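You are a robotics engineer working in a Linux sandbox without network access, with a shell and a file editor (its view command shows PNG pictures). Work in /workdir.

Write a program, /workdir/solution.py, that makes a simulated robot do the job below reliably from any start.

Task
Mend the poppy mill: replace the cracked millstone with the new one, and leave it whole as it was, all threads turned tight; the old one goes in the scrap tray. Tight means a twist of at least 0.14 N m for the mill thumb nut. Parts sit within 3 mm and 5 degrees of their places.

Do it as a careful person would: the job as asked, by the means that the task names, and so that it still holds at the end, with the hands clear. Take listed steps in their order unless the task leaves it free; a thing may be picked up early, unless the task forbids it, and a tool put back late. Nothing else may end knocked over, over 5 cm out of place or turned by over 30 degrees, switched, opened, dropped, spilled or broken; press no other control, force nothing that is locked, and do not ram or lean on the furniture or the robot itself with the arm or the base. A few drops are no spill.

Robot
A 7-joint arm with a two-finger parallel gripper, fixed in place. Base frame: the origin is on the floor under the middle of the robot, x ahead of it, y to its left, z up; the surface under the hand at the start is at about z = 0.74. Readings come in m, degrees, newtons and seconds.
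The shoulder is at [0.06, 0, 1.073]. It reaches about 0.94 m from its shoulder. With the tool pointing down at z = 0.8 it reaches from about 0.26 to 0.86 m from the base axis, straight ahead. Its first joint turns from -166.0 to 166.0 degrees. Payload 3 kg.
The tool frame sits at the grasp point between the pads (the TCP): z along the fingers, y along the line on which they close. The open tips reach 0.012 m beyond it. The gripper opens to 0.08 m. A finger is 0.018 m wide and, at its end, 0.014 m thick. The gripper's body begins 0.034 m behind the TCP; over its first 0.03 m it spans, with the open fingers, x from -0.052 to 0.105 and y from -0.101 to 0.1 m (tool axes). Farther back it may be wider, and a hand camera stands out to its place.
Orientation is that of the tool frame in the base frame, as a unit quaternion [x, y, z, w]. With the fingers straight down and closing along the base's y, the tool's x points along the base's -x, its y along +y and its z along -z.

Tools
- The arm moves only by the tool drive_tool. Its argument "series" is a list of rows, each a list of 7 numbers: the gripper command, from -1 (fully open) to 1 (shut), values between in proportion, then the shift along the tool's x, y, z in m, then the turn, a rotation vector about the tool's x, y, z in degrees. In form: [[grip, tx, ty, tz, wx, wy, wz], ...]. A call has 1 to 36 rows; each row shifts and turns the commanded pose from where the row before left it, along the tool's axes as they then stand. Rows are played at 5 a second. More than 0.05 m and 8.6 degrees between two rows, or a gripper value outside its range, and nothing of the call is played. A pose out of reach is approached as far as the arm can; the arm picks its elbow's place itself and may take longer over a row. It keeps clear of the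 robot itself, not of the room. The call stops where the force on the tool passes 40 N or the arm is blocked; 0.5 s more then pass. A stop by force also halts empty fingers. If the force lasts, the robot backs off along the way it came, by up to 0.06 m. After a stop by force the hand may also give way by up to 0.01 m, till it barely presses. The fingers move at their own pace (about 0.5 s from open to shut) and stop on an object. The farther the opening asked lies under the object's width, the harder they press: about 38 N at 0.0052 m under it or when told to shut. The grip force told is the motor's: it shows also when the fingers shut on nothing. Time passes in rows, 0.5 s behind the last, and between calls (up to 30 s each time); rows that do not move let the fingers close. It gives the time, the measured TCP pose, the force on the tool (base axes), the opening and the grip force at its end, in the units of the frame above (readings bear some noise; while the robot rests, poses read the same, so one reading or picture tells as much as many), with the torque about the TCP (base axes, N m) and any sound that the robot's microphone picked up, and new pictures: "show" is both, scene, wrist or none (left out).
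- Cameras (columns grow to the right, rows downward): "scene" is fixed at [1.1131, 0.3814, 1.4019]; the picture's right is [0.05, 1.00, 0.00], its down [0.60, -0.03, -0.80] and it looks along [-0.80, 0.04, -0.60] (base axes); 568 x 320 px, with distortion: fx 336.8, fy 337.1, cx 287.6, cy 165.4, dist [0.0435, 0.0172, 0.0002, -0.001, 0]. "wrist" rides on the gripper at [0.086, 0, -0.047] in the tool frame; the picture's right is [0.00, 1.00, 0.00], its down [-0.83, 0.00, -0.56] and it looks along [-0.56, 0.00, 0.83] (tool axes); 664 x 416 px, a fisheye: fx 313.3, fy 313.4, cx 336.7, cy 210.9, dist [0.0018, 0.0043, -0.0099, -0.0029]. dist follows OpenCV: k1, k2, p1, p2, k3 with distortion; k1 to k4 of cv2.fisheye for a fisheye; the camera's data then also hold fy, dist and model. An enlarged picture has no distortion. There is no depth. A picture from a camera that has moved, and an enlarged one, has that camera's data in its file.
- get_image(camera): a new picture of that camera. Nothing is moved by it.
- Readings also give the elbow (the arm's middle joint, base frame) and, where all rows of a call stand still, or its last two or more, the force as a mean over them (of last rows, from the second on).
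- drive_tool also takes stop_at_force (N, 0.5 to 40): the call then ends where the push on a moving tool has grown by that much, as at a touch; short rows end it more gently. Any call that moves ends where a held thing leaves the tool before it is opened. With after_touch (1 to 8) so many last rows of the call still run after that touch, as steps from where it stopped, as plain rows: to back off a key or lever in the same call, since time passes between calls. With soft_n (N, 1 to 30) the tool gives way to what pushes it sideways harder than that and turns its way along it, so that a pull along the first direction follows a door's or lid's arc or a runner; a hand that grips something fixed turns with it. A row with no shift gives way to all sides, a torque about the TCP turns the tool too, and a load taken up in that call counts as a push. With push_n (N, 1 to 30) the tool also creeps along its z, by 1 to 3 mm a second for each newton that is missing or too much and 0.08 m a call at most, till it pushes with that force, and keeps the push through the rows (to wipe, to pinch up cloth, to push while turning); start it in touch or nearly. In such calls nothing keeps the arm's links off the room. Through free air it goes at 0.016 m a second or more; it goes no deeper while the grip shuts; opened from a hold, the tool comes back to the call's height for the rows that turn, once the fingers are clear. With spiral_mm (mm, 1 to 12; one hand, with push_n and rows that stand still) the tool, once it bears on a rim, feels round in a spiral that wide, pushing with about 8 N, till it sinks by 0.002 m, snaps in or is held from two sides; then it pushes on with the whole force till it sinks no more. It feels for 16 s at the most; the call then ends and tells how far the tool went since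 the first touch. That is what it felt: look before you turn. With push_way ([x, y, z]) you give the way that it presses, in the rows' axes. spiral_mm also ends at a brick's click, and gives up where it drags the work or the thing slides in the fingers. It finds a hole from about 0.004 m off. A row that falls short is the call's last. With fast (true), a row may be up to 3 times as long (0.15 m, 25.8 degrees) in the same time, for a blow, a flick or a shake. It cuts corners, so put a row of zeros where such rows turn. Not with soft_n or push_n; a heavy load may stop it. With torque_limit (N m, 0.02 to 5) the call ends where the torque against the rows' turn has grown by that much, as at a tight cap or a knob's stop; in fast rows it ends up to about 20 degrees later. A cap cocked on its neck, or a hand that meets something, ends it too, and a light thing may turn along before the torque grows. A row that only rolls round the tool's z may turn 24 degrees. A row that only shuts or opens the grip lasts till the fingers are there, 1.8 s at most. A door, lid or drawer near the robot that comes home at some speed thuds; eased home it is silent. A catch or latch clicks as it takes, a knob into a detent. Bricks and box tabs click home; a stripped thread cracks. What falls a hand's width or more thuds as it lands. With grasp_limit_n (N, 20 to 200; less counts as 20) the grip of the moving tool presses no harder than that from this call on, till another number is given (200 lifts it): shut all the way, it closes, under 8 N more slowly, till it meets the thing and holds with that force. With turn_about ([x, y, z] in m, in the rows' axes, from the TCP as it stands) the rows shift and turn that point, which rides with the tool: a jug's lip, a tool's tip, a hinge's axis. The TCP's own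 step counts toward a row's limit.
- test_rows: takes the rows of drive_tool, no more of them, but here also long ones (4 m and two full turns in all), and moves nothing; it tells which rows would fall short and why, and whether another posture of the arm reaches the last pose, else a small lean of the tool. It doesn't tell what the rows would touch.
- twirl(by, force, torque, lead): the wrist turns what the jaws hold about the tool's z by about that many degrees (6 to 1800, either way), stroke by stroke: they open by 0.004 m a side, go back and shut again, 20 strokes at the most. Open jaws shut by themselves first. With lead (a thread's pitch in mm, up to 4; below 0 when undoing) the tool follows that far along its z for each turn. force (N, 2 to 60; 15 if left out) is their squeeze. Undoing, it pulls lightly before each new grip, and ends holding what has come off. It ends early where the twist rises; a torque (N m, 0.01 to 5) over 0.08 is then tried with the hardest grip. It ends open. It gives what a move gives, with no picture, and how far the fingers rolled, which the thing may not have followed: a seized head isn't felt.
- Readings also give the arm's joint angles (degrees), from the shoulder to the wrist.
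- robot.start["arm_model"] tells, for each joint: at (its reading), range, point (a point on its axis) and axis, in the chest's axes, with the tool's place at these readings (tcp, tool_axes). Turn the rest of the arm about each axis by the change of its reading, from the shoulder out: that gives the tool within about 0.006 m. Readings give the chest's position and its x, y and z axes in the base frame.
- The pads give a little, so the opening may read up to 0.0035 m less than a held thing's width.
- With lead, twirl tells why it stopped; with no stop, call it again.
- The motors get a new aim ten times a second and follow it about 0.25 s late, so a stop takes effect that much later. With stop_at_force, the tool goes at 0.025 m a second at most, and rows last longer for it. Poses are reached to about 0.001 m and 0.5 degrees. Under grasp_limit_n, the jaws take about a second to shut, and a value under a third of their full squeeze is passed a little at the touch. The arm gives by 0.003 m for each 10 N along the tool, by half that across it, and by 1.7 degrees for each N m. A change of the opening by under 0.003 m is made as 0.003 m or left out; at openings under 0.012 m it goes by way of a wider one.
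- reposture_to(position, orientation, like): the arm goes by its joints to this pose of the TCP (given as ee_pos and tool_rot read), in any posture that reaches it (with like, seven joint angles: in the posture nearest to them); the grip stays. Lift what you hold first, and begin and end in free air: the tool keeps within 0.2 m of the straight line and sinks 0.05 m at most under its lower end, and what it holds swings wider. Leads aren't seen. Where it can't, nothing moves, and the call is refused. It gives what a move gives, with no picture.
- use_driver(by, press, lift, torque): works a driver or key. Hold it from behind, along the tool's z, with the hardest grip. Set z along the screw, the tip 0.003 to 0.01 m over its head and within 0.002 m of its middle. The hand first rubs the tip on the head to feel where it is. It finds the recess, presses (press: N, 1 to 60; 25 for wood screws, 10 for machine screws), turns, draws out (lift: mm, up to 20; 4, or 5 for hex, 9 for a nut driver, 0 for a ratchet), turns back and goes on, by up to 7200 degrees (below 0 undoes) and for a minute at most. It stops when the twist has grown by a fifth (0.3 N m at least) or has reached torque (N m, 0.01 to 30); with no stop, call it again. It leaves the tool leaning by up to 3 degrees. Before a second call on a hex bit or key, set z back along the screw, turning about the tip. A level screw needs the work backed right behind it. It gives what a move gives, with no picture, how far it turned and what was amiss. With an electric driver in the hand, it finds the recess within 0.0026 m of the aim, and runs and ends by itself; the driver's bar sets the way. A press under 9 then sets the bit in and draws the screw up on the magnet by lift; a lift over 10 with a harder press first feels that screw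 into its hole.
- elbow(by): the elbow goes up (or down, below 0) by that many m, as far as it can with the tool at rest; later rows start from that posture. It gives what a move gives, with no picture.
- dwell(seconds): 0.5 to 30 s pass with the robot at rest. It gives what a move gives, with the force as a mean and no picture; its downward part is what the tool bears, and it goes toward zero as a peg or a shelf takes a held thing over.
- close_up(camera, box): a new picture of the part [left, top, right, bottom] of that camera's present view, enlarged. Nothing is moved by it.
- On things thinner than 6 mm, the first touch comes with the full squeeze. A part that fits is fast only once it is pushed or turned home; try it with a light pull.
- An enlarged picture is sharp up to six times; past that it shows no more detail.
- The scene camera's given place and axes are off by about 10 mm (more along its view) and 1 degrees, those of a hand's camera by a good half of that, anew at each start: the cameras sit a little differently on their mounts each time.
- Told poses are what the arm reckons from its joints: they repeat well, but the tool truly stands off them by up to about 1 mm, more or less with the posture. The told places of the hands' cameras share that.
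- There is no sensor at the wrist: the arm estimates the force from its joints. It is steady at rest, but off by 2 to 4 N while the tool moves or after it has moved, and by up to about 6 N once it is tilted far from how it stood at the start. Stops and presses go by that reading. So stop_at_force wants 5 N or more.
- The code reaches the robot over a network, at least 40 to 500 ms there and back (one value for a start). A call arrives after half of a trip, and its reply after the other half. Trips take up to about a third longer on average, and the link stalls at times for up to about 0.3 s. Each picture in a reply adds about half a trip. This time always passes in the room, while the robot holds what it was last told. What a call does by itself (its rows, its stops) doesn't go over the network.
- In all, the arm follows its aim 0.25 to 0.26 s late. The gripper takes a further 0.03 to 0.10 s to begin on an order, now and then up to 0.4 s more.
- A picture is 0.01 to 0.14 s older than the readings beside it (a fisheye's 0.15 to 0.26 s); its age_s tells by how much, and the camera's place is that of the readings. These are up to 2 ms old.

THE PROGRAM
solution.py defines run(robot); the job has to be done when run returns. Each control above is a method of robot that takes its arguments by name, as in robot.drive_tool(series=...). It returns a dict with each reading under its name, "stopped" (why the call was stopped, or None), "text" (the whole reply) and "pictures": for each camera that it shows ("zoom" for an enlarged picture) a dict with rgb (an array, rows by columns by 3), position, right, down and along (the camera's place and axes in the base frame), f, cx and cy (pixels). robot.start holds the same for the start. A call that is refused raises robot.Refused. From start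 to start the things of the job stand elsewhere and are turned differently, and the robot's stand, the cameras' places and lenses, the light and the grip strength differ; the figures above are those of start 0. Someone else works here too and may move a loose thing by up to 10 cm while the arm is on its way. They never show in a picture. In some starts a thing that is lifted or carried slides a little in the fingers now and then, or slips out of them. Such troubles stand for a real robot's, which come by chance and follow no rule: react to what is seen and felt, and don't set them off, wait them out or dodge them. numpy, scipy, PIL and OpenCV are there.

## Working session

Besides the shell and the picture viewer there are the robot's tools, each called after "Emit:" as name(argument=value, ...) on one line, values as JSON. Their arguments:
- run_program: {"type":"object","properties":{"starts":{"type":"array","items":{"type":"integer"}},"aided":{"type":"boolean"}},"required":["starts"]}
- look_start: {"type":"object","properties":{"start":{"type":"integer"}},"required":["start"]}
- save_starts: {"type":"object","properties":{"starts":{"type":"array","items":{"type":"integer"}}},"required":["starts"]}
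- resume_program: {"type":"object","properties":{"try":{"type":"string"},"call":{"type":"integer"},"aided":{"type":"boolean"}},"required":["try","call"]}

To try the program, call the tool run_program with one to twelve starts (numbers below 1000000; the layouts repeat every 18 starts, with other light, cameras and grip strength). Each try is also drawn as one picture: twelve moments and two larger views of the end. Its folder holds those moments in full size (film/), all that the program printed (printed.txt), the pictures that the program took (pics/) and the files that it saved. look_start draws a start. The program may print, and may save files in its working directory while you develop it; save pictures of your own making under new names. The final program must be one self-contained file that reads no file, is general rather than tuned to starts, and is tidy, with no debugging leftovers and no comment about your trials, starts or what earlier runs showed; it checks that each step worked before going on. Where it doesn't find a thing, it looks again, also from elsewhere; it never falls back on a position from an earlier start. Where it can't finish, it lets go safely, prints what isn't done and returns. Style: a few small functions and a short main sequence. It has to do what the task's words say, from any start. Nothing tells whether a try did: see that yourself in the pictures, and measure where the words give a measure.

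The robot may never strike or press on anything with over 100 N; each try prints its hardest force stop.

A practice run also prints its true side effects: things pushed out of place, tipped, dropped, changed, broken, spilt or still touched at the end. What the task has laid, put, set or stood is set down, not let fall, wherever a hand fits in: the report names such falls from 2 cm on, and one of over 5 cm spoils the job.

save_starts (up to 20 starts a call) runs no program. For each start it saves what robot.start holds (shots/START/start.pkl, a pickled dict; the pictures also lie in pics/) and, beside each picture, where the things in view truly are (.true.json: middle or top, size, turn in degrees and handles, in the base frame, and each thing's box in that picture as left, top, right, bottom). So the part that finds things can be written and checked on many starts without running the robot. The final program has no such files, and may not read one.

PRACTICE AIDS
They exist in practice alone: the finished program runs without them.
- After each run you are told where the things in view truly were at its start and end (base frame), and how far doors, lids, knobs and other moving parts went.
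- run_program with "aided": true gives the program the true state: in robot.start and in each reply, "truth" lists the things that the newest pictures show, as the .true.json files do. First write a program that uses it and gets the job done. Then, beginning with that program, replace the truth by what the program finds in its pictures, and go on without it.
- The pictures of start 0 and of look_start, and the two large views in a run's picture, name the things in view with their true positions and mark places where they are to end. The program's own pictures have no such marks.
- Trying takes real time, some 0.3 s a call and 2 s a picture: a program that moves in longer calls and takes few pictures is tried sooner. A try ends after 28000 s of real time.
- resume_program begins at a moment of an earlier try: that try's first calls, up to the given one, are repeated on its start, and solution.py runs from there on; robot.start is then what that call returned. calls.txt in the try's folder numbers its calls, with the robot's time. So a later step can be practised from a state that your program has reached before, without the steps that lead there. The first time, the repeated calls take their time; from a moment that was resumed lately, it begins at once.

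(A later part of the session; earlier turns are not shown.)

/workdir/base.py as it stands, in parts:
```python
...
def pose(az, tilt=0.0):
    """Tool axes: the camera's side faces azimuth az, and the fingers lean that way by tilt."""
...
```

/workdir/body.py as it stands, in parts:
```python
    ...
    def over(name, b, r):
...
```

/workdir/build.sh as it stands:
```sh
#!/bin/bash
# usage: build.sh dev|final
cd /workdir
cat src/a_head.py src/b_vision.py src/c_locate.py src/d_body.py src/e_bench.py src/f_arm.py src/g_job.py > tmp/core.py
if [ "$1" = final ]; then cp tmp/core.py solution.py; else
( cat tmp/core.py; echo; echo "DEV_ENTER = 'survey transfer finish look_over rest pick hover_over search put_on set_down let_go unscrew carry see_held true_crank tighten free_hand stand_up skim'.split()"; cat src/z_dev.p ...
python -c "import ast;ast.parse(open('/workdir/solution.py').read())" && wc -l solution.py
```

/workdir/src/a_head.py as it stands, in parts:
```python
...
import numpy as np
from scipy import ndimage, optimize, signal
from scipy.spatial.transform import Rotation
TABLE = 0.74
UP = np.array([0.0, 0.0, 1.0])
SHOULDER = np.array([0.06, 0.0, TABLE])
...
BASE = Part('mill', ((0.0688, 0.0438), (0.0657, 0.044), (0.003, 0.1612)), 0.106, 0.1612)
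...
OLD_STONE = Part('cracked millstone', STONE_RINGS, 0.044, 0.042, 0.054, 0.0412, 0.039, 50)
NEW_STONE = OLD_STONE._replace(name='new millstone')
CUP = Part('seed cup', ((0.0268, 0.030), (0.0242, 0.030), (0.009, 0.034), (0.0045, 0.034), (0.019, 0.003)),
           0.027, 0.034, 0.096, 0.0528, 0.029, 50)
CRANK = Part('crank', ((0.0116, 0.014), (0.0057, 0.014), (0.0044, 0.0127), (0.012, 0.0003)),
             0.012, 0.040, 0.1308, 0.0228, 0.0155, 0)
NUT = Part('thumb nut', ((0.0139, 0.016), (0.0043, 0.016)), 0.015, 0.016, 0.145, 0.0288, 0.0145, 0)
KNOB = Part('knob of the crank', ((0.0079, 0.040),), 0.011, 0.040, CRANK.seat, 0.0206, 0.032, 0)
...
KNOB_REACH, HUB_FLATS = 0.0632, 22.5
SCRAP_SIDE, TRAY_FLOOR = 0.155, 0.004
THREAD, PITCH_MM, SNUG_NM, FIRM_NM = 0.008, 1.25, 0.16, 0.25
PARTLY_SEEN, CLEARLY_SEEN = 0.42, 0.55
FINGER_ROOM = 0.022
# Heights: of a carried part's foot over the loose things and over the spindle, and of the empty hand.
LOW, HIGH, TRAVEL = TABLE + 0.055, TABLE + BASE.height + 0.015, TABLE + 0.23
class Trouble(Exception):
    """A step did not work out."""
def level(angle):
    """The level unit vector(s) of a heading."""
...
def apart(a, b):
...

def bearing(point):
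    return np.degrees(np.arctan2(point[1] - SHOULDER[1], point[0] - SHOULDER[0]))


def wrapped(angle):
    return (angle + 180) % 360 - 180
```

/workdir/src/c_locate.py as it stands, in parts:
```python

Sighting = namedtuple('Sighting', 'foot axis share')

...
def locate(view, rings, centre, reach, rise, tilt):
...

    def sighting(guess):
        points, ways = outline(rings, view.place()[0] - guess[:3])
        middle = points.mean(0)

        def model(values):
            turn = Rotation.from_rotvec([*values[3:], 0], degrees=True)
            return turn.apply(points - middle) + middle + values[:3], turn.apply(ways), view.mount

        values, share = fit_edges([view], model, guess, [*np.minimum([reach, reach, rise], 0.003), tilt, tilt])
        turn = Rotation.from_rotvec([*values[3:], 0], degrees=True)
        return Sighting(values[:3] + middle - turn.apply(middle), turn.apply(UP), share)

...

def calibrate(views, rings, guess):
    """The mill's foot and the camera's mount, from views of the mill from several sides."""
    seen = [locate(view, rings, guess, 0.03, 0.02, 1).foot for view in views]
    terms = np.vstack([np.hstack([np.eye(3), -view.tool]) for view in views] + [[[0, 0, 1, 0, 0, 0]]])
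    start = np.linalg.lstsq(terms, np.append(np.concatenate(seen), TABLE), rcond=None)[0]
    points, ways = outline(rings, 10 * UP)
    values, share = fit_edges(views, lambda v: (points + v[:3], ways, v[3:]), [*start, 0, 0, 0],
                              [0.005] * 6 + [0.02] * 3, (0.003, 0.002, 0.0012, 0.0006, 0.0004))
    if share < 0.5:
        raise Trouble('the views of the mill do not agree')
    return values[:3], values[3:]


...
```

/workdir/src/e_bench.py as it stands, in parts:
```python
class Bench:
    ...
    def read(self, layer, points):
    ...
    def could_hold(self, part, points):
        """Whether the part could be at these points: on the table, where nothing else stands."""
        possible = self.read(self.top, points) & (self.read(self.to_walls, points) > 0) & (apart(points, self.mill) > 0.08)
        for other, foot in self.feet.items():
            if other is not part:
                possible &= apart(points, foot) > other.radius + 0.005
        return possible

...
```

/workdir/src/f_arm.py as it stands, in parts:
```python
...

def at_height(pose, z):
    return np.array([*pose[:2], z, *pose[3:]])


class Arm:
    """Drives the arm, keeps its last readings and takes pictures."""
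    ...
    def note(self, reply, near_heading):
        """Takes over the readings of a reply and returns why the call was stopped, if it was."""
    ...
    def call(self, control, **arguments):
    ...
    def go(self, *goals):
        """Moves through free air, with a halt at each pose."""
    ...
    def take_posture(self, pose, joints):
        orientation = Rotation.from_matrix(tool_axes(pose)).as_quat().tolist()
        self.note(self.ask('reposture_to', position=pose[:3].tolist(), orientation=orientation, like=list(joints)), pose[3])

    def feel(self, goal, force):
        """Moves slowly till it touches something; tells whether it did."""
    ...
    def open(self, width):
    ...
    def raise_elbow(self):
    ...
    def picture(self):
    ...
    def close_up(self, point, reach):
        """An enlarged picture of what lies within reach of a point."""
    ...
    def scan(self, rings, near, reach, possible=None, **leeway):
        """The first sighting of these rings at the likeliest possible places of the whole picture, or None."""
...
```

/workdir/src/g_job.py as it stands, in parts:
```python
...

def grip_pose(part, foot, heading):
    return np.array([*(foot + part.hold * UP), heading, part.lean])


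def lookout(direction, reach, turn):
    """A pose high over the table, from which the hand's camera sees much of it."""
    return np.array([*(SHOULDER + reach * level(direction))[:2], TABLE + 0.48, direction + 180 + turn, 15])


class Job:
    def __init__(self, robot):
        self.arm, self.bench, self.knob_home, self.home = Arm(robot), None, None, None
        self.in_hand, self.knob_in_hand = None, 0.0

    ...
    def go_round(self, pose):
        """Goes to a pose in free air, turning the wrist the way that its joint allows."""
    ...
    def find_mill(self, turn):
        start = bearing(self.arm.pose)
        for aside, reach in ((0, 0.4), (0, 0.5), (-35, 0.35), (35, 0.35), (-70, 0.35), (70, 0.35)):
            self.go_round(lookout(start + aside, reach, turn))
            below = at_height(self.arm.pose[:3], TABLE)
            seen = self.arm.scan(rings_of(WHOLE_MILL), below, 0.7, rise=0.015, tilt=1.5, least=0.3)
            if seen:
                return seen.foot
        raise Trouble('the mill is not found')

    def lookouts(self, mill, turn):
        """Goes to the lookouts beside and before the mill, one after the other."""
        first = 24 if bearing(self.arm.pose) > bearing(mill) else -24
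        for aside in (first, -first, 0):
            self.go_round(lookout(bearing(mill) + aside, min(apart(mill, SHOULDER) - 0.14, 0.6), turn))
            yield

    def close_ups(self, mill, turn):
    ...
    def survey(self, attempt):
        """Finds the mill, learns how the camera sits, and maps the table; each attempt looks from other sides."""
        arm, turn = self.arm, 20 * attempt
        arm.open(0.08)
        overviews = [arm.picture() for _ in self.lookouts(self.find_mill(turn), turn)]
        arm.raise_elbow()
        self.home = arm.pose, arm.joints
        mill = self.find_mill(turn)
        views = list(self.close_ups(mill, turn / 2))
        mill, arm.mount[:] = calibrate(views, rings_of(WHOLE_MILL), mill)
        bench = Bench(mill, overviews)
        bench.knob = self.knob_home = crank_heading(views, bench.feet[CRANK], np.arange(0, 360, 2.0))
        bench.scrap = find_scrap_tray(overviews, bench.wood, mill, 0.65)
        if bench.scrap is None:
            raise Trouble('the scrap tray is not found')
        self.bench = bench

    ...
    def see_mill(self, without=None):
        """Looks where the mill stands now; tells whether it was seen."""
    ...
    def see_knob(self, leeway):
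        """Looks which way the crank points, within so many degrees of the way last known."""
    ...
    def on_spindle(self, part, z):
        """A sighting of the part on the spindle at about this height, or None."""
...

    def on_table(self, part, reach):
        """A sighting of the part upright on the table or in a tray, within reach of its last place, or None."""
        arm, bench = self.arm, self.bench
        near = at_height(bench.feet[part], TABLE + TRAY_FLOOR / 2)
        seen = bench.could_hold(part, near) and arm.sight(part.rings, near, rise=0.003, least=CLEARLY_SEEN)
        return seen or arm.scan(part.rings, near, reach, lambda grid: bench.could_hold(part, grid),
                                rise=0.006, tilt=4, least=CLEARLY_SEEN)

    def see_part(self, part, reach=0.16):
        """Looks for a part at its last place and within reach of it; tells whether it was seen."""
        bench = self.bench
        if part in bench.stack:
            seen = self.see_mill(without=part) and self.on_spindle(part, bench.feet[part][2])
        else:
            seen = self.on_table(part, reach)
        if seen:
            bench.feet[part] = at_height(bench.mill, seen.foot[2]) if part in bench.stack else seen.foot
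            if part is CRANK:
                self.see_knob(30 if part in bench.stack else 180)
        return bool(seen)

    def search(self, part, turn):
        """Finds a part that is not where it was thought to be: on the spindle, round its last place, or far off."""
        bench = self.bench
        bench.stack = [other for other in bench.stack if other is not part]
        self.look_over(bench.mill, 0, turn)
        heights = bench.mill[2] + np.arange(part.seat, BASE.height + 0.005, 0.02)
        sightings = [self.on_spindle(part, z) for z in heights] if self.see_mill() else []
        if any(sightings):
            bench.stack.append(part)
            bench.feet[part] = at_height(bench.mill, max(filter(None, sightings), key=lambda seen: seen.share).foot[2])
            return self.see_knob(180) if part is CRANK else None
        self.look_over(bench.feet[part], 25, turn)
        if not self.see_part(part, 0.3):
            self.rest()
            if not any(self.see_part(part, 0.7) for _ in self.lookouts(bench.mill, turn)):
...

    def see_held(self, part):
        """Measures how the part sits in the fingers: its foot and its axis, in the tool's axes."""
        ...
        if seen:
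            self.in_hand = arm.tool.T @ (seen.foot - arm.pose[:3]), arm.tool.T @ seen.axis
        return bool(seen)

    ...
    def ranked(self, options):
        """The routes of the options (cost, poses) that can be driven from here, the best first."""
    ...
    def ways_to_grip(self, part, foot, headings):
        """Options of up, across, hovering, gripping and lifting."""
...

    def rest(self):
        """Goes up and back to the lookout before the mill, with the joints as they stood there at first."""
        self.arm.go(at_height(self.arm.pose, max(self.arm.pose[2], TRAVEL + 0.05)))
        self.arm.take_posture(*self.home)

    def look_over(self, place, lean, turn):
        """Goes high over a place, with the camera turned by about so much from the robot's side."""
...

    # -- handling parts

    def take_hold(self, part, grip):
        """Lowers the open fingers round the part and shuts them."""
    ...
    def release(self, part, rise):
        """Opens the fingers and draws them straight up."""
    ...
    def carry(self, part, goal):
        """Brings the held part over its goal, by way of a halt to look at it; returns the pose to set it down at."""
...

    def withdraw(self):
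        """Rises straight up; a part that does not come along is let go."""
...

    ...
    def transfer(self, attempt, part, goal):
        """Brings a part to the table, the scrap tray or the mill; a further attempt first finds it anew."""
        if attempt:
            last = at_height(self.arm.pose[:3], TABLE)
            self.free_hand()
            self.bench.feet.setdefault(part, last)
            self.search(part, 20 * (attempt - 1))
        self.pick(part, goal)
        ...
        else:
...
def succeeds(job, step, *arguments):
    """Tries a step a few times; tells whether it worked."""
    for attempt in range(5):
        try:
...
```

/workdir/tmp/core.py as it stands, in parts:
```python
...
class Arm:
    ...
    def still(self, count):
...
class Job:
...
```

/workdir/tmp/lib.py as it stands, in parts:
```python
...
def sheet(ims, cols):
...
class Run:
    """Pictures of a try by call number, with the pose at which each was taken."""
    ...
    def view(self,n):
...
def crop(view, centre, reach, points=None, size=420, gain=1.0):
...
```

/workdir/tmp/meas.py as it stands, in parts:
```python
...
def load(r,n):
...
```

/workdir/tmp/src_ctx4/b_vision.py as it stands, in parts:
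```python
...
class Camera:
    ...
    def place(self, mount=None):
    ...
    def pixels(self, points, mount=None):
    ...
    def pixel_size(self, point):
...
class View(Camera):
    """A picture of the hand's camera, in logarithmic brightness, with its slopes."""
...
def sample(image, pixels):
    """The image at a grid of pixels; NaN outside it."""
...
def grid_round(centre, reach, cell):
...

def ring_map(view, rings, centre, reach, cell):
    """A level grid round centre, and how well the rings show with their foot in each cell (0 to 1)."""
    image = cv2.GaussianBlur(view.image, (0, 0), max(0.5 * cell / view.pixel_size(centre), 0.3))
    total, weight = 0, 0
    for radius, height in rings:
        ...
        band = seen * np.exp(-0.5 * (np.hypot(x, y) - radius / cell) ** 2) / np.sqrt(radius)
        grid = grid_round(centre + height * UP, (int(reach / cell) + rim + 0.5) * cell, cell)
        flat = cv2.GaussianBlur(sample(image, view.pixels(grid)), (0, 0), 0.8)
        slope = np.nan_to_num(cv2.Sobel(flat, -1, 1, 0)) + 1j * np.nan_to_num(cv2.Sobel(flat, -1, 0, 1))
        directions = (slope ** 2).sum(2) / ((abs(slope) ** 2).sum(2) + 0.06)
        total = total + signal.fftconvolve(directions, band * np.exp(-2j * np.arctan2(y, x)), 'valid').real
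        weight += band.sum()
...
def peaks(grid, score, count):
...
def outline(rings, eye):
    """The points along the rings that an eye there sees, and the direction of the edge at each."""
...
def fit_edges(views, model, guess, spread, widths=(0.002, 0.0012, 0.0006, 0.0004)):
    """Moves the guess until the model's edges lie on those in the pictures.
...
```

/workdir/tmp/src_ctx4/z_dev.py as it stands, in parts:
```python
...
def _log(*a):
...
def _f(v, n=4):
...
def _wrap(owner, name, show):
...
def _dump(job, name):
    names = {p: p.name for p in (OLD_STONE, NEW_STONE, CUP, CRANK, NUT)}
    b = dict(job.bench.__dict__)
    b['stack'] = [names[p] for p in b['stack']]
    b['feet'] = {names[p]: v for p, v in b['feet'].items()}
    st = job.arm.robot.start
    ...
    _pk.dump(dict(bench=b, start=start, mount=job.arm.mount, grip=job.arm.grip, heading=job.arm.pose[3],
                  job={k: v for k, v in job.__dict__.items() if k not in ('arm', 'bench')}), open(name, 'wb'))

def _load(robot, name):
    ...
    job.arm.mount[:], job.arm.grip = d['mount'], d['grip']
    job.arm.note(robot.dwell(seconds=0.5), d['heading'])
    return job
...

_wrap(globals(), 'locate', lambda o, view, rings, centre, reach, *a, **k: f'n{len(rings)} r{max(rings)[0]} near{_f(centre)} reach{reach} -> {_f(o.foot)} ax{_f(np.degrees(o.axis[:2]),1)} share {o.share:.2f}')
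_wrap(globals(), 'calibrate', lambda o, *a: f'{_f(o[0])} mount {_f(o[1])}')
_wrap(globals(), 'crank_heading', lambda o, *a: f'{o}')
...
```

```bash
cd /workdir
python - <<'P'
def sub(path, old, new, count=1):
    s=open(path).read()
    assert s.count(old)>=1, (path, old)
    open(path,'w').write(s.replace(old,new,count))
H='src/a_head.py'; V='src/b_vision.py'; L='src/c_locate.py'; A='src/f_arm.py'; J='src/g_job.py'; B='src/e_bench.py'
sub(H,"from scipy import ndimage, optimize, signal","from scipy import ndimage, optimize, signal, spatial")
sub(H,"""SCRAP_SIDE, TRAY_FLOOR""","""
# The convex lumps of each loose part, for its outline when it has fallen over: rings, and where along x they stand.
LUMPS = {NUT: [([(0.0086, 0), (0.0086, 0.004)], [0]),
               ([(0.0139, 0.004), (0.0148, 0.005), (0.0148, 0.015), (0.0139, 0.016)], [0])],
         CUP: [([(0.019, 0), (0.027, 0.009), (0.027, 0.03)], [0]), ([(0.009, 0.03), (0.009, 0.034)], [0])],
         CRANK: [([(0.012, 0), (0.012, 0.014)], [0]), ([(0.006, 0), (0.006, 0.004)], [0, 0.066]),
                 ([(0.0065, 0.004), (0.0105, 0.013), (0.011, 0.03), (0.008, 0.04)], [KNOB_REACH])]}
LUMPS[OLD_STONE] = LUMPS[NEW_STONE] = [([(0.044, 0), (0.044, 0.0195), (0.041, 0.0225)], [0]),
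                                       ([(0.021, 0.0225), (0.021, 0.042)], [0])]

SCRAP_SIDE, TRAY_FLOOR""")

sub(V,'''def ring_map(view, rings, centre, reach, cell):
    """A level grid round centre, and how well the rings show with their foot in each cell (0 to 1)."""
    image = cv2.GaussianBlur(view.image, (0, 0), max(0.5 * cell / view.pixel_size(centre), 0.3))
    total''','''def edge_map(view, centre, reach, cell):
    """The edges on a level grid, as complex numbers: twice the angle of their normal, and how clear they are."""
    image = cv2.GaussianBlur(view.image, (0, 0), max(0.5 * cell / view.pixel_size(centre), 0.3))
    flat = cv2.GaussianBlur(sample(image, view.pixels(grid_round(centre, reach, cell))), (0, 0), 0.8)
    slope = np.nan_to_num(cv2.Sobel(flat, -1, 1, 0)) + 1j * np.nan_to_num(cv2.Sobel(flat, -1, 0, 1))
    return (slope ** 2).sum(2) / ((abs(slope) ** 2).sum(2) + 0.06)


def ring_map(view, rings, centre, reach, cell):
    """A level grid round centre, and how well the rings show with their foot in each cell (0 to 1)."""
    total''')
sub(V,'''        grid = grid_round(centre + height * UP, (int(reach / cell) + rim + 0.5) * cell, cell)
        flat = cv2.GaussianBlur(sample(image, view.pixels(grid)), (0, 0), 0.8)
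        slope = np.nan_to_num(cv2.Sobel(flat, -1, 1, 0)) + 1j * np.nan_to_num(cv2.Sobel(flat, -1, 0, 1))
        directions = (slope ** 2).sum(2) / ((abs(slope) ** 2).sum(2) + 0.06)
        total = total + signal.fftconvolve(directions, band''','''        edges = edge_map(view, centre + height * UP, (int(reach / cell) + rim + 0.5) * cell, cell)
        total = total + signal.fftconvolve(edges, band''')

sub(L,"Sighting = namedtuple('Sighting', 'foot axis share')","""Sighting = namedtuple('Sighting', 'foot turn share')


def fit_pose(view, points, ways, guess, spread):
    \"\"\"Sights edges that are given from a thing's foot; the guess is that foot and a turn about their middle.\"\"\"
    middle = points.mean(0)

    def model(values):
        turn = Rotation.from_rotvec(values[3:], degrees=True)
        return turn.apply(points - middle) + middle + values[:3], turn.apply(ways), view.mount

    values, share = fit_edges([view], model, guess, spread)
    turn = Rotation.from_rotvec(values[3:], degrees=True)
    return Sighting(values[:3] + middle - turn.apply(middle), turn, share)""")
s=open(L).read()
a=s.index("\n    def sighting(guess):"); b=s.index("def calibrate")
s=s[:a]+'''    guesses = [(spot, 0 * UP) for spot in [centre] + [peaks(*pair, 1)[0] for pair in maps[:3]]]
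    guesses += [(centre, way) for way in tilt * level(np.arange(0, 360, 60)) if tilt > 2]
    spread = [*np.minimum([reach, reach, rise], 0.003), tilt, tilt, 0]
    return max((fit_pose(view, *outline(rings, view.place()[0] - foot), [*foot, *turn], spread) for foot, turn in guesses),
               key=lambda seen: seen.share)


def lumps_of(part):
    """The points of each of the part's lumps."""
    circle = level(np.arange(0, 360, 10))
    return [np.vstack([radius * circle + [x, 0, height] for radius, height in rings for x in places])
            for rings, places in LUMPS[part]]


def silhouette(view, lumps):
    """The points along the common outline of convex lumps in a picture, and the direction of the edge at each."""
    hulls, lines = [spatial.ConvexHull(view.pixels(lump)) for lump in lumps], []
    for lump, hull in zip(lumps, hulls):
        corners = np.append(hull.vertices, hull.vertices[0])
        along = np.cumsum([0, *apart(hull.points[corners[1:]], hull.points[corners[:-1]])]) * view.pixel_size(lump[0])
        line = np.transpose([np.interp(np.arange(0, along[-1], 0.001), along, column) for column in lump[corners].T])
        lines.append([line[1:], np.diff(line, axis=0) / 0.001])
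    points, ways = np.concatenate(lines, 1)
    outside = [(view.pixels(points) @ hull.equations[:, :2].T + hull.equations[:, 2]).max(1) > -1 for hull in hulls]
    return points[np.all(outside, 0)], ways[np.all(outside, 0)]


def edges_of(view, part, foot, turn):
    """The edges that a picture shows of a part that lies so, from its foot: its outline, and its top or its foot."""
    points, ways = silhouette(view, [foot + turn.apply(lump) for lump in lumps_of(part)])
    eye = turn.inv().apply(view.place()[0] - foot)
    if abs(eye[2]) > 0.3 * np.linalg.norm(eye):
        rings = part.rings if eye[2] > 0 else [LUMPS[part][0][0][0], (0.005, 0)]
        on_rings, round_rings = outline(rings, np.array([*eye[:2], abs(eye[2])]))
        points, ways = np.vstack([points, foot + turn.apply(on_rings)]), np.vstack([ways, turn.apply(round_rings)])
    return points - foot, ways


def locate_fallen(view, part, near):
    """Sights a part near a place on the table, whichever way up it lies."""
    cell, reach, rim = 0.001, 30, 70
    centre, eye, cloud = at_height(near, TABLE + 0.015), view.place()[0], np.vstack(lumps_of(part))
    places = grid_round(centre, (reach + 0.5) * cell, cell)
    edges = np.lib.stride_tricks.sliding_window_view(edge_map(view, centre, (reach + rim + 0.5) * cell, cell), places.shape[:2])

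    def cells(points):
        ray = points - eye
        return (eye + ray * (centre[2] - eye[2]) / ray[:, 2:] - centre) @ [1, 1j, 0] / cell

    def best_place(turn):
        lying = turn.apply(cloud)
        foot = at_height(centre - lying.mean(0), TABLE - lying[:, 2].min())
        points, ways = edges_of(view, part, foot, turn)
        at = cells(foot + points)
        normal = np.angle(cells(foot + points + 1e-4 * ways) - at) + np.pi / 2
        rows, columns = np.rint([at.imag + rim, at.real + rim]).astype(int).clip(0, 2 * rim)
        match = np.tensordot(np.exp(-2j * normal), edges[rows, columns], 1).real / len(points)
        return match.max(), foot + peaks(places, match, 1)[0] - centre, turn

    def sighting(tilt):
        turns = Rotation.from_euler('ZX', [(heading, tilt) for heading in range(0, 360, 6)], degrees=True)
        _, foot, turn = max(map(best_place, turns), key=lambda best: best[0])
        for _ in range(2):
            foot, change, share = fit_pose(view, *edges_of(view, part, foot, turn), [*foot, 0, 0, 0], [0.003, 0.003, 0.001, 5, 5, 5])
            turn = change * turn
        return Sighting(foot, turn, share)

    return max(map(sighting, (0, 20, 90, -90, 175)), key=lambda seen: seen.share)


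def changes(before, now, grid):
    """How much two pictures from one place differ round each cell of a level grid."""
    first, second = (sample(cv2.GaussianBlur(view.image, (0, 0), 1.5), view.pixels(grid)) for view in (before, now))
    difference = np.linalg.norm(second - first - np.nanmedian(second - first, (0, 1)), axis=2)
    return ndimage.gaussian_filter(np.nan_to_num(difference).clip(0.1, 0.4) - 0.1, 2.5)


'''+s[b:]
open(L,'w').write(s)
sub(A,'''def at_height(pose, z):
    return np.array([*pose[:2], z, *pose[3:]])


''','')
sub(H,"def wrapped(angle):","def at_height(pose, z):\n    return np.array([*pose[:2], z, *pose[3:]])\n\n\ndef wrapped(angle):")
sub(J,"arm.tool.T @ seen.axis","arm.tool.T @ seen.turn.apply(UP)")
sub('src/z_dev.py',"np.degrees(o.axis[:2])","np.degrees(o.turn.apply(UP)[:2])")
P
cat > tmp/t43.py <<'P'
exec(open('/workdir/tmp/lib.py').read())
parts={p.name:p for p in (NEW_STONE,CUP,CRANK,NUT)}
D=pickle.load(open('/workdir/runs/018_start21/fallen.pkl','rb'))
r=Run('017_start27')
S=[(parts[n],t['centre'],t['tilt'],[View(*v) for v in views[1:]]) for n,t,views in D]+[(CUP,[0.311,0.409,0.767],90,[r.view(134),r.view(141),r.view(180)])]
rng=np.random.default_rng(0)
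for part,c,tilt,views in S:
    for v in views:
        t0=time.time(); near=np.array(c)+rng.uniform(-.012,.012,3)
        s=locate_fallen(v,part,near); u=s.turn.apply(UP)
        cl=np.vstack(lumps_of(part)); mid=s.foot+s.turn.apply((cl.min(0)+cl.max(0))/2)
        print(part.name,tilt,'-> tilt %.0f az %.0f share %.2f err'%(np.degrees(np.arccos(u[2])),np.degrees(np.arctan2(u[1],u[0])),s.share),((mid-c)*1e3).round(1),'%.1fs'%(time.time()-t0))
    print('   others:',[(p.name,round(float(locate_fallen(views[0],p,np.array(c)).share),2)) for p in parts.values() if p is not part])
P
python tmp/t43.py
```

```text
thumb nut 90 -> tilt 90 az 164 share 0.82 err [-0.5 -1.1  0.6] 1.3s
thumb nut 90 -> tilt 90 az 163 share 0.83 err [-0.3 -0.7  0.2] 1.3s
thumb nut 90 -> tilt 89 az 163 share 0.67 err [-0.4 -0.1 -0.1] 1.4s
   others: [('new millstone', 0.29), ('seed cup', 0.37), ('crank', 0.43)]
crank 87 -> tilt 84 az -102 share 0.61 err [-1.  -0.7  0.5] 1.9s
crank 87 -> tilt 96 az -101 share 0.61 err [-1.4  0.5 -0.2] 2.3s
crank 87 -> tilt 87 az -101 share 0.65 err [-0.2  0.6 -1.3] 2.6s
   others: [('new millstone', 0.26), ('seed cup', 0.32), ('thumb nut', 0.43)]
seed cup 0 -> tilt 0 az 139 share 0.94 err [-0.4 -0.6 -0.4] 2.8s
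seed cup 0 -> tilt 0 az -163 share 0.97 err [-0.7 -0.6  0. ] 2.0s
seed cup 0 -> tilt 0 az -66 share 0.96 err [-0.3 -0.5  0.1] 1.8s
   others: [('new millstone', 0.22), ('crank', 0.28), ('thumb nut', 0.35)]
new millstone 17 -> tilt 17 az -133 share 0.89 err [ 0.3 -1.  -0.8] 2.2s
new millstone 17 -> tilt 17 az -134 share 0.95 err [-0.1 -0.5  0. ] 2.4s
new millstone 17 -> tilt 17 az -133 share 0.94 err [-0.1 -0.4 -0.2] 2.6s
   others: [('seed cup', 0.44), ('crank', 0.18), ('thumb nut', 0.29)]
seed cup 90 -> tilt 91 az 74 share 0.84 err [-0.  -0.4 -0.3] 1.9s
seed cup 90 -> tilt 90 az 73 share 0.77 err [-0.3  0.2  0.1] 1.5s
seed cup 90 -> tilt 90 az 73 share 0.79 err [ 0.3  0.2 -0.3] 3.2s
   others: [('new millstone', 0.18), ('crank', 0.24), ('thumb nut', 0.49)]
```

```bash
cd /workdir && cat > tmp/t44.py <<'P'
exec(open('/workdir/tmp/lib.py').read())
D=pickle.load(open('/workdir/runs/018_start21/fallen.pkl','rb'))
views=[View(*v) for v in D[1][2][1:]]; c=np.array(D[1][1]['centre'])
S=[locate_fallen(v,CRANK,c) for v in views]
def setl(p):
    LUMPS[CRANK]=[([(p[0],0),(p[0],p[1])],[0]),([(p[2],p[3]),(p[2],p[4])],[0,p[5]]),([(p[6],p[4]),(p[7],p[8]),(p[9],p[10]),(p[11],0.04)],[KNOB_REACH])]
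def score(p):
    setl(p); t=0
    for v,s in zip(views,S):
        t+=fit_pose(v,*edges_of(v,CRANK,s.foot,s.turn),[*s.foot,0,0,0],[.003,.003,.001,5,5,5]).share
    return t/3
p=np.array([.012,.014,.006,0,.004,.066,.0065,.0105,.013,.011,.03,.008]); best=score(p); print(best)
for it in range(3):
  for k in range(len(p)):
    for d in (.0005,-.0005):
        q=p.copy(); q[k]+=d*(3 if k in(5,8,10) else 1); s=score(q)
        if s>best+0.003: best,p=s,q
  print(best,(p*1e3).round(1))
setl(p); ims=[]
for v in views:
    s=locate_fallen(v,CRANK,c); print(s.share,s.turn.as_euler('ZXY',True)); ims.append(crop(v,c,0.05,s.foot+edges_of(v,CRANK,s.foot,s.turn)[0],size=600))
sheet(ims,3)
P
python tmp/t44.py
```

```text
0.6266982451800026
0.756653970912765 [12.  13.5  6.   0.   4.5 66.   7.  10.  14.5 11.  31.5  8. ]
0.7742362351039409 [12.  13.5  6.   0.5  4.5 66.   6.5 10.  14.5 11.  31.5  8. ]
0.7742362351039409 [12.  13.5  6.   0.5  4.5 66.   6.5 10.  14.5 11.  31.5  8. ]
0.8070175438596491 [-169.2   -85.34   22.47]
0.7306273062730627 [-158.28  -82.19   33.71]
0.8222748815165877 [161.53 -85.73  -7.73]
```

View /workdir/tmp/a.png

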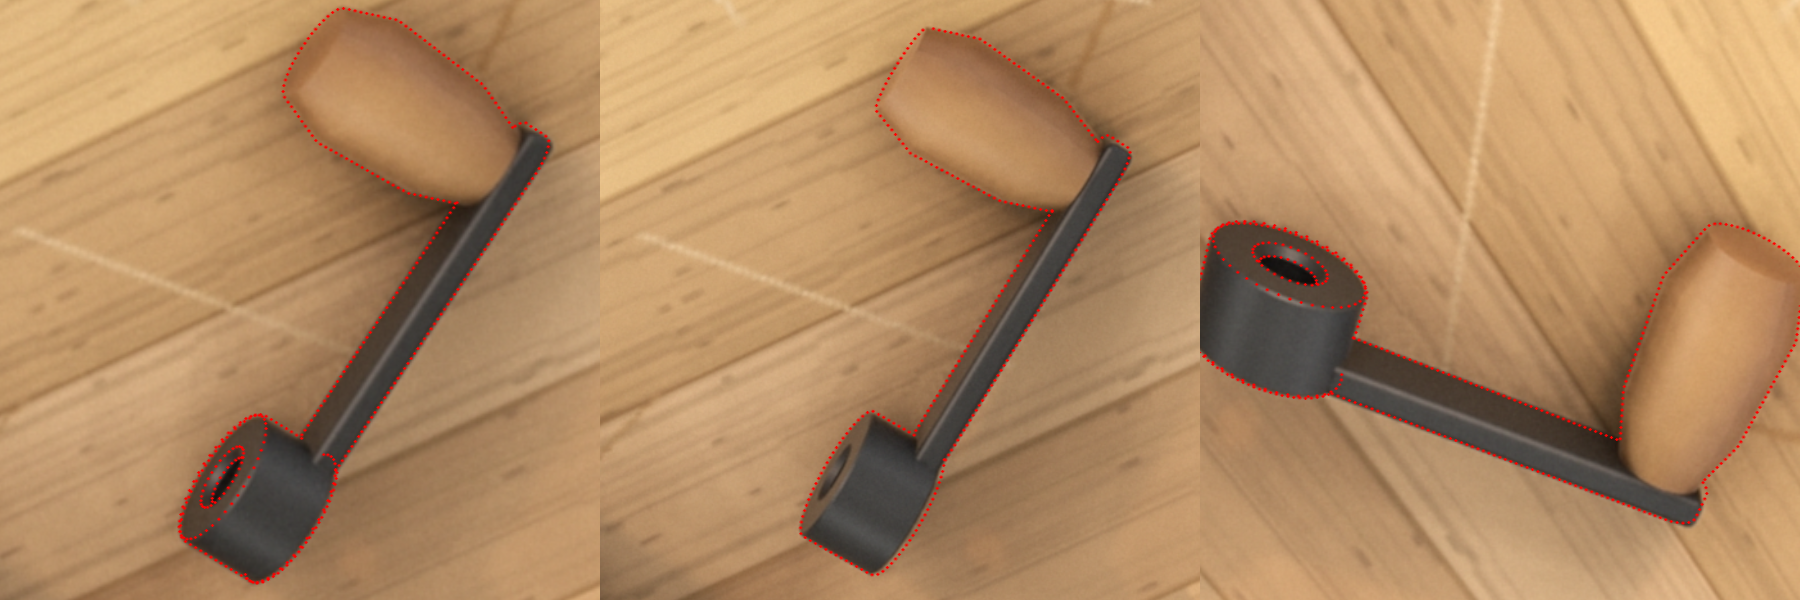

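```bash
cd /workdir && python - <<'P'
def sub(path, old, new, count=1):
    s=open(path).read()
    assert s.count(old)>=1, (path, old)
    open(path,'w').write(s.replace(old,new,count))
H='src/a_head.py'; V='src/b_vision.py'; L='src/c_locate.py'; A='src/f_arm.py'; J='src/g_job.py'; B='src/e_bench.py'
sub(H,"""         CRANK: [([(0.012, 0), (0.012, 0.014)], [0]), ([(0.006, 0), (0.006, 0.004)], [0, 0.066]),
                 ([(0.0065, 0.004), (0.0105, 0.013), (0.011, 0.03), (0.008, 0.04)], [KNOB_REACH])]}""",
"""         CRANK: [([(0.012, 0), (0.012, 0.0135)], [0]), ([(0.006, 0.0005), (0.006, 0.0045)], [0, 0.066]),
                 ([(0.0065, 0.0045), (0.01, 0.0145), (0.011, 0.0315), (0.008, 0.04)], [KNOB_REACH])]}""")
sub(H,"FINGER_ROOM = 0.022","FINGER_ROOM, FINGERTIPS = 0.022, 0.016")
sub(H,"""def bearing(point):
    return np.degrees(np.arctan2(point[1] - SHOULDER[1], point[0] - SHOULDER[0]))
""","""def heading_of(way):
    return np.degrees(np.arctan2(way[1], way[0]))


def bearing(point):
    return heading_of(point[:2] - SHOULDER[:2])
""")
sub(B,"            if other is not part:","            if other.name != part.name:")
sub(A,"""like=list(joints)), pose[3])
""","""like=list(joints)), pose[3])
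        self.call('dwell', seconds=0.5)
""")
sub(J,"self.arm, self.bench, self.knob_home, self.home = Arm(robot), None, None, None","self.arm, self.bench, self.knob_home, self.lookouts = Arm(robot), None, None, []")
sub(J,'''def lookout(direction, reach, turn):''','''def high_pose(direction, reach, turn):''')
sub(J,"self.go_round(lookout(start + aside","self.go_round(high_pose(start + aside")
sub(J,'''    def lookouts(self, mill, turn):
        """Goes to the lookouts beside and before the mill, one after the other."""''','''    def first_looks(self, mill, turn):
        """Pictures of the table from beside and before the mill, with the way the arm stood for each."""''')
sub(J,'''            self.go_round(lookout(bearing(mill) + aside, min(apart(mill, SHOULDER) - 0.14, 0.6), turn))
            yield
''','''            self.go_round(high_pose(bearing(mill) + aside, min(apart(mill, SHOULDER) - 0.14, 0.6), turn))
            self.arm.raise_elbow()
            yield Lookout(self.arm.pose, self.arm.joints, self.arm.picture())
''')
sub(J,'''        overviews = [arm.picture() for _ in self.lookouts(self.find_mill(turn), turn)]
        arm.raise_elbow()
        self.home = arm.pose, arm.joints
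''','''        self.lookouts = list(self.first_looks(self.find_mill(turn), turn))
        overviews = [lookout.view for lookout in self.lookouts]
''')
sub(J,"def grip_pose(part","Lookout = namedtuple('Lookout', 'pose joints view')\n\n\ndef grip_pose(part")
sub(J,'''    def rest(self):
        """Goes up and back to the lookout before the mill, with the joints as they stood there at first."""
        self.arm.go(at_height(self.arm.pose, max(self.arm.pose[2], TRAVEL + 0.05)))
        self.arm.take_posture(*self.home)
''','''    def rest(self, lookout=None):
        """Goes up and back to a lookout, by default that before the mill, with the joints as they stood there."""
        pose, joints, _ = lookout or self.lookouts[-1]
        self.arm.go(at_height(self.arm.pose, max(self.arm.pose[2], TRAVEL + 0.05)))
        self.arm.take_posture(pose, joints)
''')
s=open(J).read()
a=s.index("    def look_over(self"); b=s.index("    # -- handling parts")
s=s[:a]+'''    def look_at_mill(self, turn):
        """Looks down on the mill, with the camera turned by about so much from the robot's side."""
        self.rest()
        here = self.arm.pose
        poses = [np.array([*self.bench.mill[:2], TABLE + 0.28, here[3] + by, 0]) for by in range(-100, 201, 20)]
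        self.arm.go(*self.ranked([(abs(pose[3] - here[3] - turn) / 40, [pose]) for pose in poses])[0])
        return self.see_mill()

'''+s[b:]
a=s.index("    def search(self"); b=s.index("    def see_held")
s=s[:a]+'''    def search_spindle(self, part, turn):
        """Looks for a lost part all along the spindle; tells whether it is there."""
        bench = self.bench
        bench.stack = [other for other in bench.stack if other is not part]
        heights = bench.mill[2] + np.arange(part.seat, BASE.height + 0.005, 0.02) if self.look_at_mill(turn) else []
        seen = clearest(self.on_spindle(part, z) for z in heights)
        if seen:
            bench.stack.append(part)
            bench.feet[part] = at_height(bench.mill, seen.foot[2])
            if part is CRANK:
                self.see_knob(180)
        return bool(seen)

    def search_table(self, part):
        """Sights a lost part, upright or not, at its last place or where the table has changed since the first looks."""
        arm, bench, last = self.arm, self.bench, self.bench.feet[part]
        grid = bench.grid + 0.01 * UP
        for lookout in self.lookouts[::-1]:
            self.rest(lookout)
            arm.open(0.08)
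            score = changes(lookout.view, arm.picture(), grid) * bench.could_hold(part, grid) / (0.2 + apart(grid, last))
            spots = peaks(grid, np.where(score > 0.01, score, -np.inf), 4) + [last] * int(bench.could_hold(part, last))
            sightings = [locate_fallen(arm.close_up(spot, 0.08), part, spot) for spot in spots]
            seen = clearest(seen for seen in sightings if bench.could_hold(part, seen.foot))
            if seen:
                return seen
        raise Trouble(f'the {part.name} is not found')

'''+s[b:]
a=s.index("    def withdraw(self")
s=s[:a]+'''    def stand_up(self, part, seen):
        """Turns a fallen part toward upright, by a right angle at the most, and leaves it on a free spot."""
        arm, heading, turn = self.arm, heading_of(seen.turn.apply(UP)), min(tilt_of(seen), 90)
        handle, aside = (KNOB, KNOB_REACH) if part is CRANK else (part, 0)
        lying = part._replace(width=handle.width, hold=0.05, radius=part.radius + aside)
        middle = seen.foot + seen.turn.apply([aside, 0, handle.hold])
        below = at_height(middle, max(middle[2], TABLE + FINGERTIPS) - lying.hold)
        del self.bench.feet[part]
        arm.open(lying.width + FINGER_ROOM)
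        route = self.ranked(self.ways_to_grip(lying._replace(lean=-turn / 3), below, [heading])
                            + self.ways_to_grip(lying._replace(lean=2 * turn / 3), below, [heading + 180]))[0]
        arm.go(*route[:3])
        self.take_hold(lying, route[3])
        arm.go(at_height(arm.pose, LOW + lying.hold))
        down = self.carry(lying._replace(lean=turn / 3 - route[3][4]), 'table')
        arm.feel(at_height(down, TABLE + FINGERTIPS), 6)
        self.bench.feet[part] = at_height(down[:3], TABLE)
        self.release(lying, 0.05)

    def recover(self, part, turn):
        """Finds a part that is not where it was thought to be, and stands it up if it has fallen over."""
        if self.search_spindle(part, turn):
            return
        for _ in range(4):
            seen = self.search_table(part)
            if tilt_of(seen) < 8:
                self.bench.feet[part] = seen.foot
                if part is CRANK:
                    self.bench.knob = heading_of(seen.turn.apply([1, 0, 0]))
                return
            self.stand_up(part, seen)
        raise Trouble(f'the {part.name} does not stay upright')

'''+s[a:]
open(J,'w').write(s)
sub(J,"self.search(part, 20 * (attempt - 1))","self.recover(part, 40 * (attempt - 1))")
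sub(J,"""        if attempt:
            self.look_over(bench.mill, 0, 20 * (attempt - 1))
        if not self.see_mill():
""","""        if not (self.look_at_mill(40 * (attempt - 1)) if attempt else self.see_mill()):
""")
sub(J,"    def on_table(self, part, reach):","    def on_table(self, part):")
sub(J,"within reach of its last place, or None","at or near its last place, or None")
sub(J,"arm.scan(part.rings, near, reach, lambda","arm.scan(part.rings, near, 0.16, lambda")
sub(J,'''    def see_part(self, part, reach=0.16):
        """Looks for a part at its last place and within reach of it; tells whether it was seen."""''','''    def see_part(self, part):
        """Looks for a part at its last place and near it; tells whether it was seen."""''')
sub(J,"self.on_table(part, reach)","self.on_table(part)")
sub(J,"for attempt in range(5):","for attempt in range(6):")
sub(L,"""

def fit_pose(""","""

def tilt_of(seen):
    return np.degrees(np.arccos(np.clip(seen.turn.apply(UP)[2], -1, 1)))


def clearest(sightings):
    \"\"\"The clearest of some sightings, or None if none is clear.\"\"\"
    return max((seen for seen in sightings if seen and seen.share > CLEARLY_SEEN), key=lambda seen: seen.share, default=None)


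def fit_pose(""")
sub(H,"PARTLY_SEEN, CLEARLY_SEEN = 0.42, 0.55","PARTLY_SEEN, CLEARLY_SEEN = 0.42, 0.53")
Z='src/z_dev.py'
sub(Z,"_wrap(globals(), 'calibrate'","""_wrap(globals(), 'locate_fallen', lambda o, view, part, near: f'{part.name} near{_f(near,3)} -> {_f(o.foot,3)} tilt {tilt_of(o):.0f} az {heading_of(o.turn.apply(UP)):.0f} share {o.share:.2f}')
_wrap(globals(), 'calibrate'""")
sub(Z,"job={k: v for k, v in job.__dict__.items() if k not in ('arm', 'bench')})","lookouts=[(l.pose, l.joints, l.view.data, l.view.tool) for l in job.lookouts],\n                  job={k: v for k, v in job.__dict__.items() if k not in ('arm', 'bench', 'lookouts')})")
sub(Z,"    job.arm.note(robot.dwell","    job.lookouts = [Lookout(p, q, View(data, tool, job.arm.mount)) for p, q, data, tool in d['lookouts']]\n    job.arm.note(robot.dwell")
sub(Z,"names = {p: p.name for p in (OLD_STONE, NEW_STONE, CUP, CRANK, NUT)}\n","")
sub(Z,"        b = dict(job.bench","    b = dict(job.bench")
sub(Z,"[names[p] for p in b['stack']]","[p.name for p in b['stack']]")
sub(Z,"{names[p]: v for","{p.name: v for")
P
sed -i "s/DEV_ENTER = '[^']*'/DEV_ENTER = 'survey transfer finish look_at_mill pick hover_over recover search_table put_on set_down let_go unscrew carry see_held true_crank tighten free_hand stand_up skim'/" build.sh; ./build.sh dev; sed -n '/^def _dump/,/^def _load/p' src/z_dev.py
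```

```text
1413 solution.py
def _dump(job, name):
    b = dict(job.bench.__dict__)
    b['stack'] = [p.name for p in b['stack']]
    b['feet'] = {p.name: v for p, v in b['feet'].items()}
    st = job.arm.robot.start
    start = {k: v for k, v in st.items() if k != 'pictures'}
    start['pictures'] = {'wrist': st['pictures']['wrist']}
    _pk.dump(dict(bench=b, start=start, mount=job.arm.mount, grip=job.arm.grip, heading=job.arm.pose[3],
                  lookouts=[(l.pose, l.joints, l.view.data, l.view.tool) for l in job.lookouts],
                  job={k: v for k, v in job.__dict__.items() if k not in ('arm', 'bench', 'lookouts')}), open(name, 'wb'))


def _load(robot, name):
```

```bash
cd /workdir && cat > tmp/x4.py <<'P'


_DROP = [None]
_RNG = [None]
_ask, _pick = Arm.ask, Job.pick
_SEEN = set()


def _ask2(self, control, **a):
    if control == 'drive_tool' and self.held and _DROP[0] is not None and 'push_n' not in a:
        rows = a['series']
        for k, row in enumerate(rows):
            _DROP[0] -= np.linalg.norm(row[1:4])
            if _DROP[0] < 0:
                _DROP[0] = None
                g = max(1 - (self.held.width + 0.008) / 0.04, -1)
                a['series'] = (rows[:k] + [[g, *r[1:]] for r in (rows[k:] + self.still(3))[:3]])[-36:]
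                _log('  !! INDUCED', self.held.name)
                _ask(self, control, **a)
                _ask(self, 'drive_tool', series=[[g, *(self.tool.T @ [0, 0, 0.02]).tolist(), 0, 0, 0]] * 2)
                r = _ask(self, 'drive_tool', series=self.still(2))
                return r
    return _ask(self, control, **a)


def _pick2(self, part, goal):
    if _RNG[0] is None:
        _RNG[0] = np.random.default_rng(int(abs(self.bench.mill[0]) * 1e7))
    _DROP[0] = None
    if (part, goal) not in _SEEN and _RNG[0].random() < PROB:
        _DROP[0] = _RNG[0].uniform(0.04, 0.28)
    _SEEN.add((part, goal))
    return _pick(self, part, goal)


def _no_drop(name):
    fn = getattr(Job, name)

    def f(self, *a):
        _DROP[0] = None
        return fn(self, *a)
    setattr(Job, name, f)


for _n in ('see_held', 'recover'):
    _no_drop(_n)
Arm.ask, Job.pick = _ask2, _pick2
PROB = 0.7
P
./build.sh dev tmp/x4.py
```

```text
1461 solution.py
```

Emit:
run_program(starts=[0,1,2,3], aided=true)

```text
start 0: the program ran to its end; ended at 612 s after 281 calls; force stops 1, the hardest at 40 N; side effects: none; picture: runs/021_start0/film.png
truly, at the start (base frame, m): poppy mill middle [0.259, 0.457, 0.82], turned -45.0 degrees; new millstone middle [0.033, 0.386, 0.765], turned 5.0 degrees; brass seed cup middle [0.259, 0.457, 0.853], turned -45.0 degrees; mill crank middle [0.289, 0.443, 0.889], turned -25.0 degrees; mill thumb nut middle [0.259, 0.457, 0.893], turned -45.0 degrees; cracked millstone middle [0.259, 0.457, 0.815], turned -45.0 degrees; scrap top [0.617, 0.476, 0.744], turned -15.0 degrees; poppy mill leaflet middle [0.228, 0.725, 0.873], turned 12.0 degrees; small wooden tray middle [0.033, 0.386, 0.746], turned 5.0 degrees
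truly, at the end (base frame, m): poppy mill middle [0.259, 0.457, 0.82], turned -45.0 degrees; new millstone middle [0.033, 0.386, 0.765], turned 5.0 degrees; brass seed cup middle [0.259, 0.457, 0.853], turned -46.0 degrees; mill crank middle [0.362, 0.323, 0.752], turned 94.0 degrees; mill thumb nut middle [0.429, 0.357, 0.748], turned 166.0 degrees; cracked millstone middle [0.259, 0.457, 0.815], turned -45.0 degrees; scrap top [0.617, 0.476, 0.744], turned -15.0 degrees
Trouble: the thumb nut slipped out of the fingers.
Trouble: the crank slipped out of the fingers.
Trouble: the arm has no free way there.
Trouble: the arm has no free way there.
Trouble: the arm has no free way there.
Trouble: the arm has no free way there.
Trouble: the arm has no free way there.
Not done: take off the crank; take off the seed cup; put the cracked millstone in the scrap tray; put on the new millstone; put on the seed cup; put on the crank; screw on the thumb nut; tighten the thumb nut.

start 1: the program ran to its end; ended at 949 s after 400 calls; force stops 1, the hardest at 40 N; side effects: none; picture: runs/021_start1/film.png
truly, at the start (base frame, m): poppy mill middle [0.363, 0.504, 0.82], turned -22.0 degrees; new millstone middle [0.049, 0.629, 0.765], turned 4.0 degrees; brass seed cup middle [0.363, 0.504, 0.853], turned -22.0 degrees; mill crank middle [0.396, 0.503, 0.889], turned -2.0 degrees; mill thumb nut middle [0.363, 0.504, 0.893], turned -22.0 degrees; cracked millstone middle [0.363, 0.504, 0.815], turned -22.0 degrees; scrap top [0.616, 0.45, 0.744], turned 27.0 degrees
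truly, at the end (base frame, m): poppy mill middle [0.363, 0.504, 0.82], turned -21.0 degrees; new millstone middle [0.049, 0.629, 0.765], turned 4.0 degrees; brass seed cup middle [0.033, 0.179, 0.063], turned -151.0 degrees; mill crank middle [-0.015, 0.478, 0.76], turned 154.0 degrees; mill thumb nut middle [0.153, 0.479, 0.748], turned 65.0 degrees; cracked millstone middle [0.363, 0.504, 0.815], turned -21.0 degrees; scrap top [0.616, 0.45, 0.744], turned 27.0 degrees
Trouble: the thumb nut slipped out of the fingers.
Trouble: the crank slipped out of the fingers.
Trouble: the seed cup slipped out of the fingers.
Trouble: the seed cup is not found.
Trouble: the seed cup is not found.
Trouble: the seed cup is not found.
Trouble: the seed cup is not found.
Trouble: the seed cup is not found.
Not done: take off the seed cup; put the cracked millstone in the scrap tray; put on the new millstone; put on the seed cup; put on the crank; screw on the thumb nut; tighten the thumb nut.

start 2: the program ran to its end; ended at 996 s after 457 calls; force stops 0; side effects: none; picture: runs/021_start2/film.png
truly, at the start (base frame, m): poppy mill middle [0.282, 0.51, 0.82], turned 9.0 degrees; new millstone middle [0.055, 0.568, 0.765], turned 4.0 degrees; brass seed cup middle [0.282, 0.51, 0.853], turned 9.0 degrees; mill crank middle [0.31, 0.525, 0.889], turned 29.0 degrees; mill thumb nut middle [0.282, 0.51, 0.893], turned 9.0 degrees; cracked millstone middle [0.282, 0.51, 0.815], turned 9.0 degrees; scrap top [0.651, 0.554, 0.744], turned -14.0 degrees
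truly, at the end (base frame, m): poppy mill middle [0.282, 0.51, 0.82], turned 9.0 degrees; new millstone middle [0.282, 0.51, 0.815], turned 4.0 degrees; brass seed cup middle [0.282, 0.51, 0.853], turned -46.0 degrees; mill crank middle [0.184, 0.464, 0.76], turned -83.0 degrees; mill thumb nut middle [0.477, 0.451, 0.748], turned 141.0 degrees; cracked millstone middle [0.671, 0.561, 0.765], turned 120.0 degrees; scrap top [0.666, 0.559, 0.744], turned -11.0 degrees
Trouble: the crank slipped out of the fingers.
Trouble: the seed cup slipped out of the fingers.
Trouble: the cracked millstone slipped out of the fingers.
Trouble: the crank slipped out of the fingers.
Trouble: the arm has no free way there.
Trouble: the arm has no free way there.
Trouble: the arm has no free way there.
Trouble: the arm has no free way there.
Trouble: the arm has no free way there.
Not done: put on the crank; screw on the thumb nut; tighten the thumb nut.

start 3: the program ran to its end; ended at 462 s after 202 calls; force stops 0; side effects: none; picture: runs/021_start3/film.png
truly, at the start (base frame, m): poppy mill middle [0.601, 0.2, 0.82], turned -41.0 degrees; new millstone middle [0.361, 0.413, 0.765], turned -10.0 degrees; brass seed cup middle [0.601, 0.2, 0.853], turned -41.0 degrees; mill crank middle [0.631, 0.188, 0.889], turned -21.0 degrees; mill thumb nut middle [0.601, 0.2, 0.893], turned -41.0 degrees; cracked millstone middle [0.601, 0.2, 0.815], turned -41.0 degrees; scrap top [0.778, -0.013, 0.744], turned -43.0 degrees; small wooden tray middle [0.361, 0.413, 0.746], turned -10.0 degrees
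truly, at the end (base frame, m): poppy mill middle [0.601, 0.2, 0.82], turned -41.0 degrees; new millstone middle [0.361, 0.413, 0.765], turned -10.0 degrees; brass seed cup middle [0.601, 0.2, 0.853], turned -41.0 degrees; mill crank middle [0.632, 0.189, 0.888], turned -20.0 degrees; mill thumb nut middle [0.591, 0.116, 0.778], turned -57.0 degrees; cracked millstone middle [0.601, 0.2, 0.815], turned -41.0 degrees; scrap top [0.778, -0.013, 0.744], turned -43.0 degrees
Trouble: the thumb nut slipped out of the fingers.
Trouble: the arm has no free way there.
Trouble: the arm has no free way there.
Trouble: the arm has no free way there.
Trouble: the arm has no free way there.
Trouble: the arm has no free way there.
Not done: take off the thumb nut; take off the crank; take off the seed cup; put the cracked millstone in the scrap tray; put on the new millstone; put on the seed cup; put on the crank; screw on the thumb nut; tighten the thumb nut.
```

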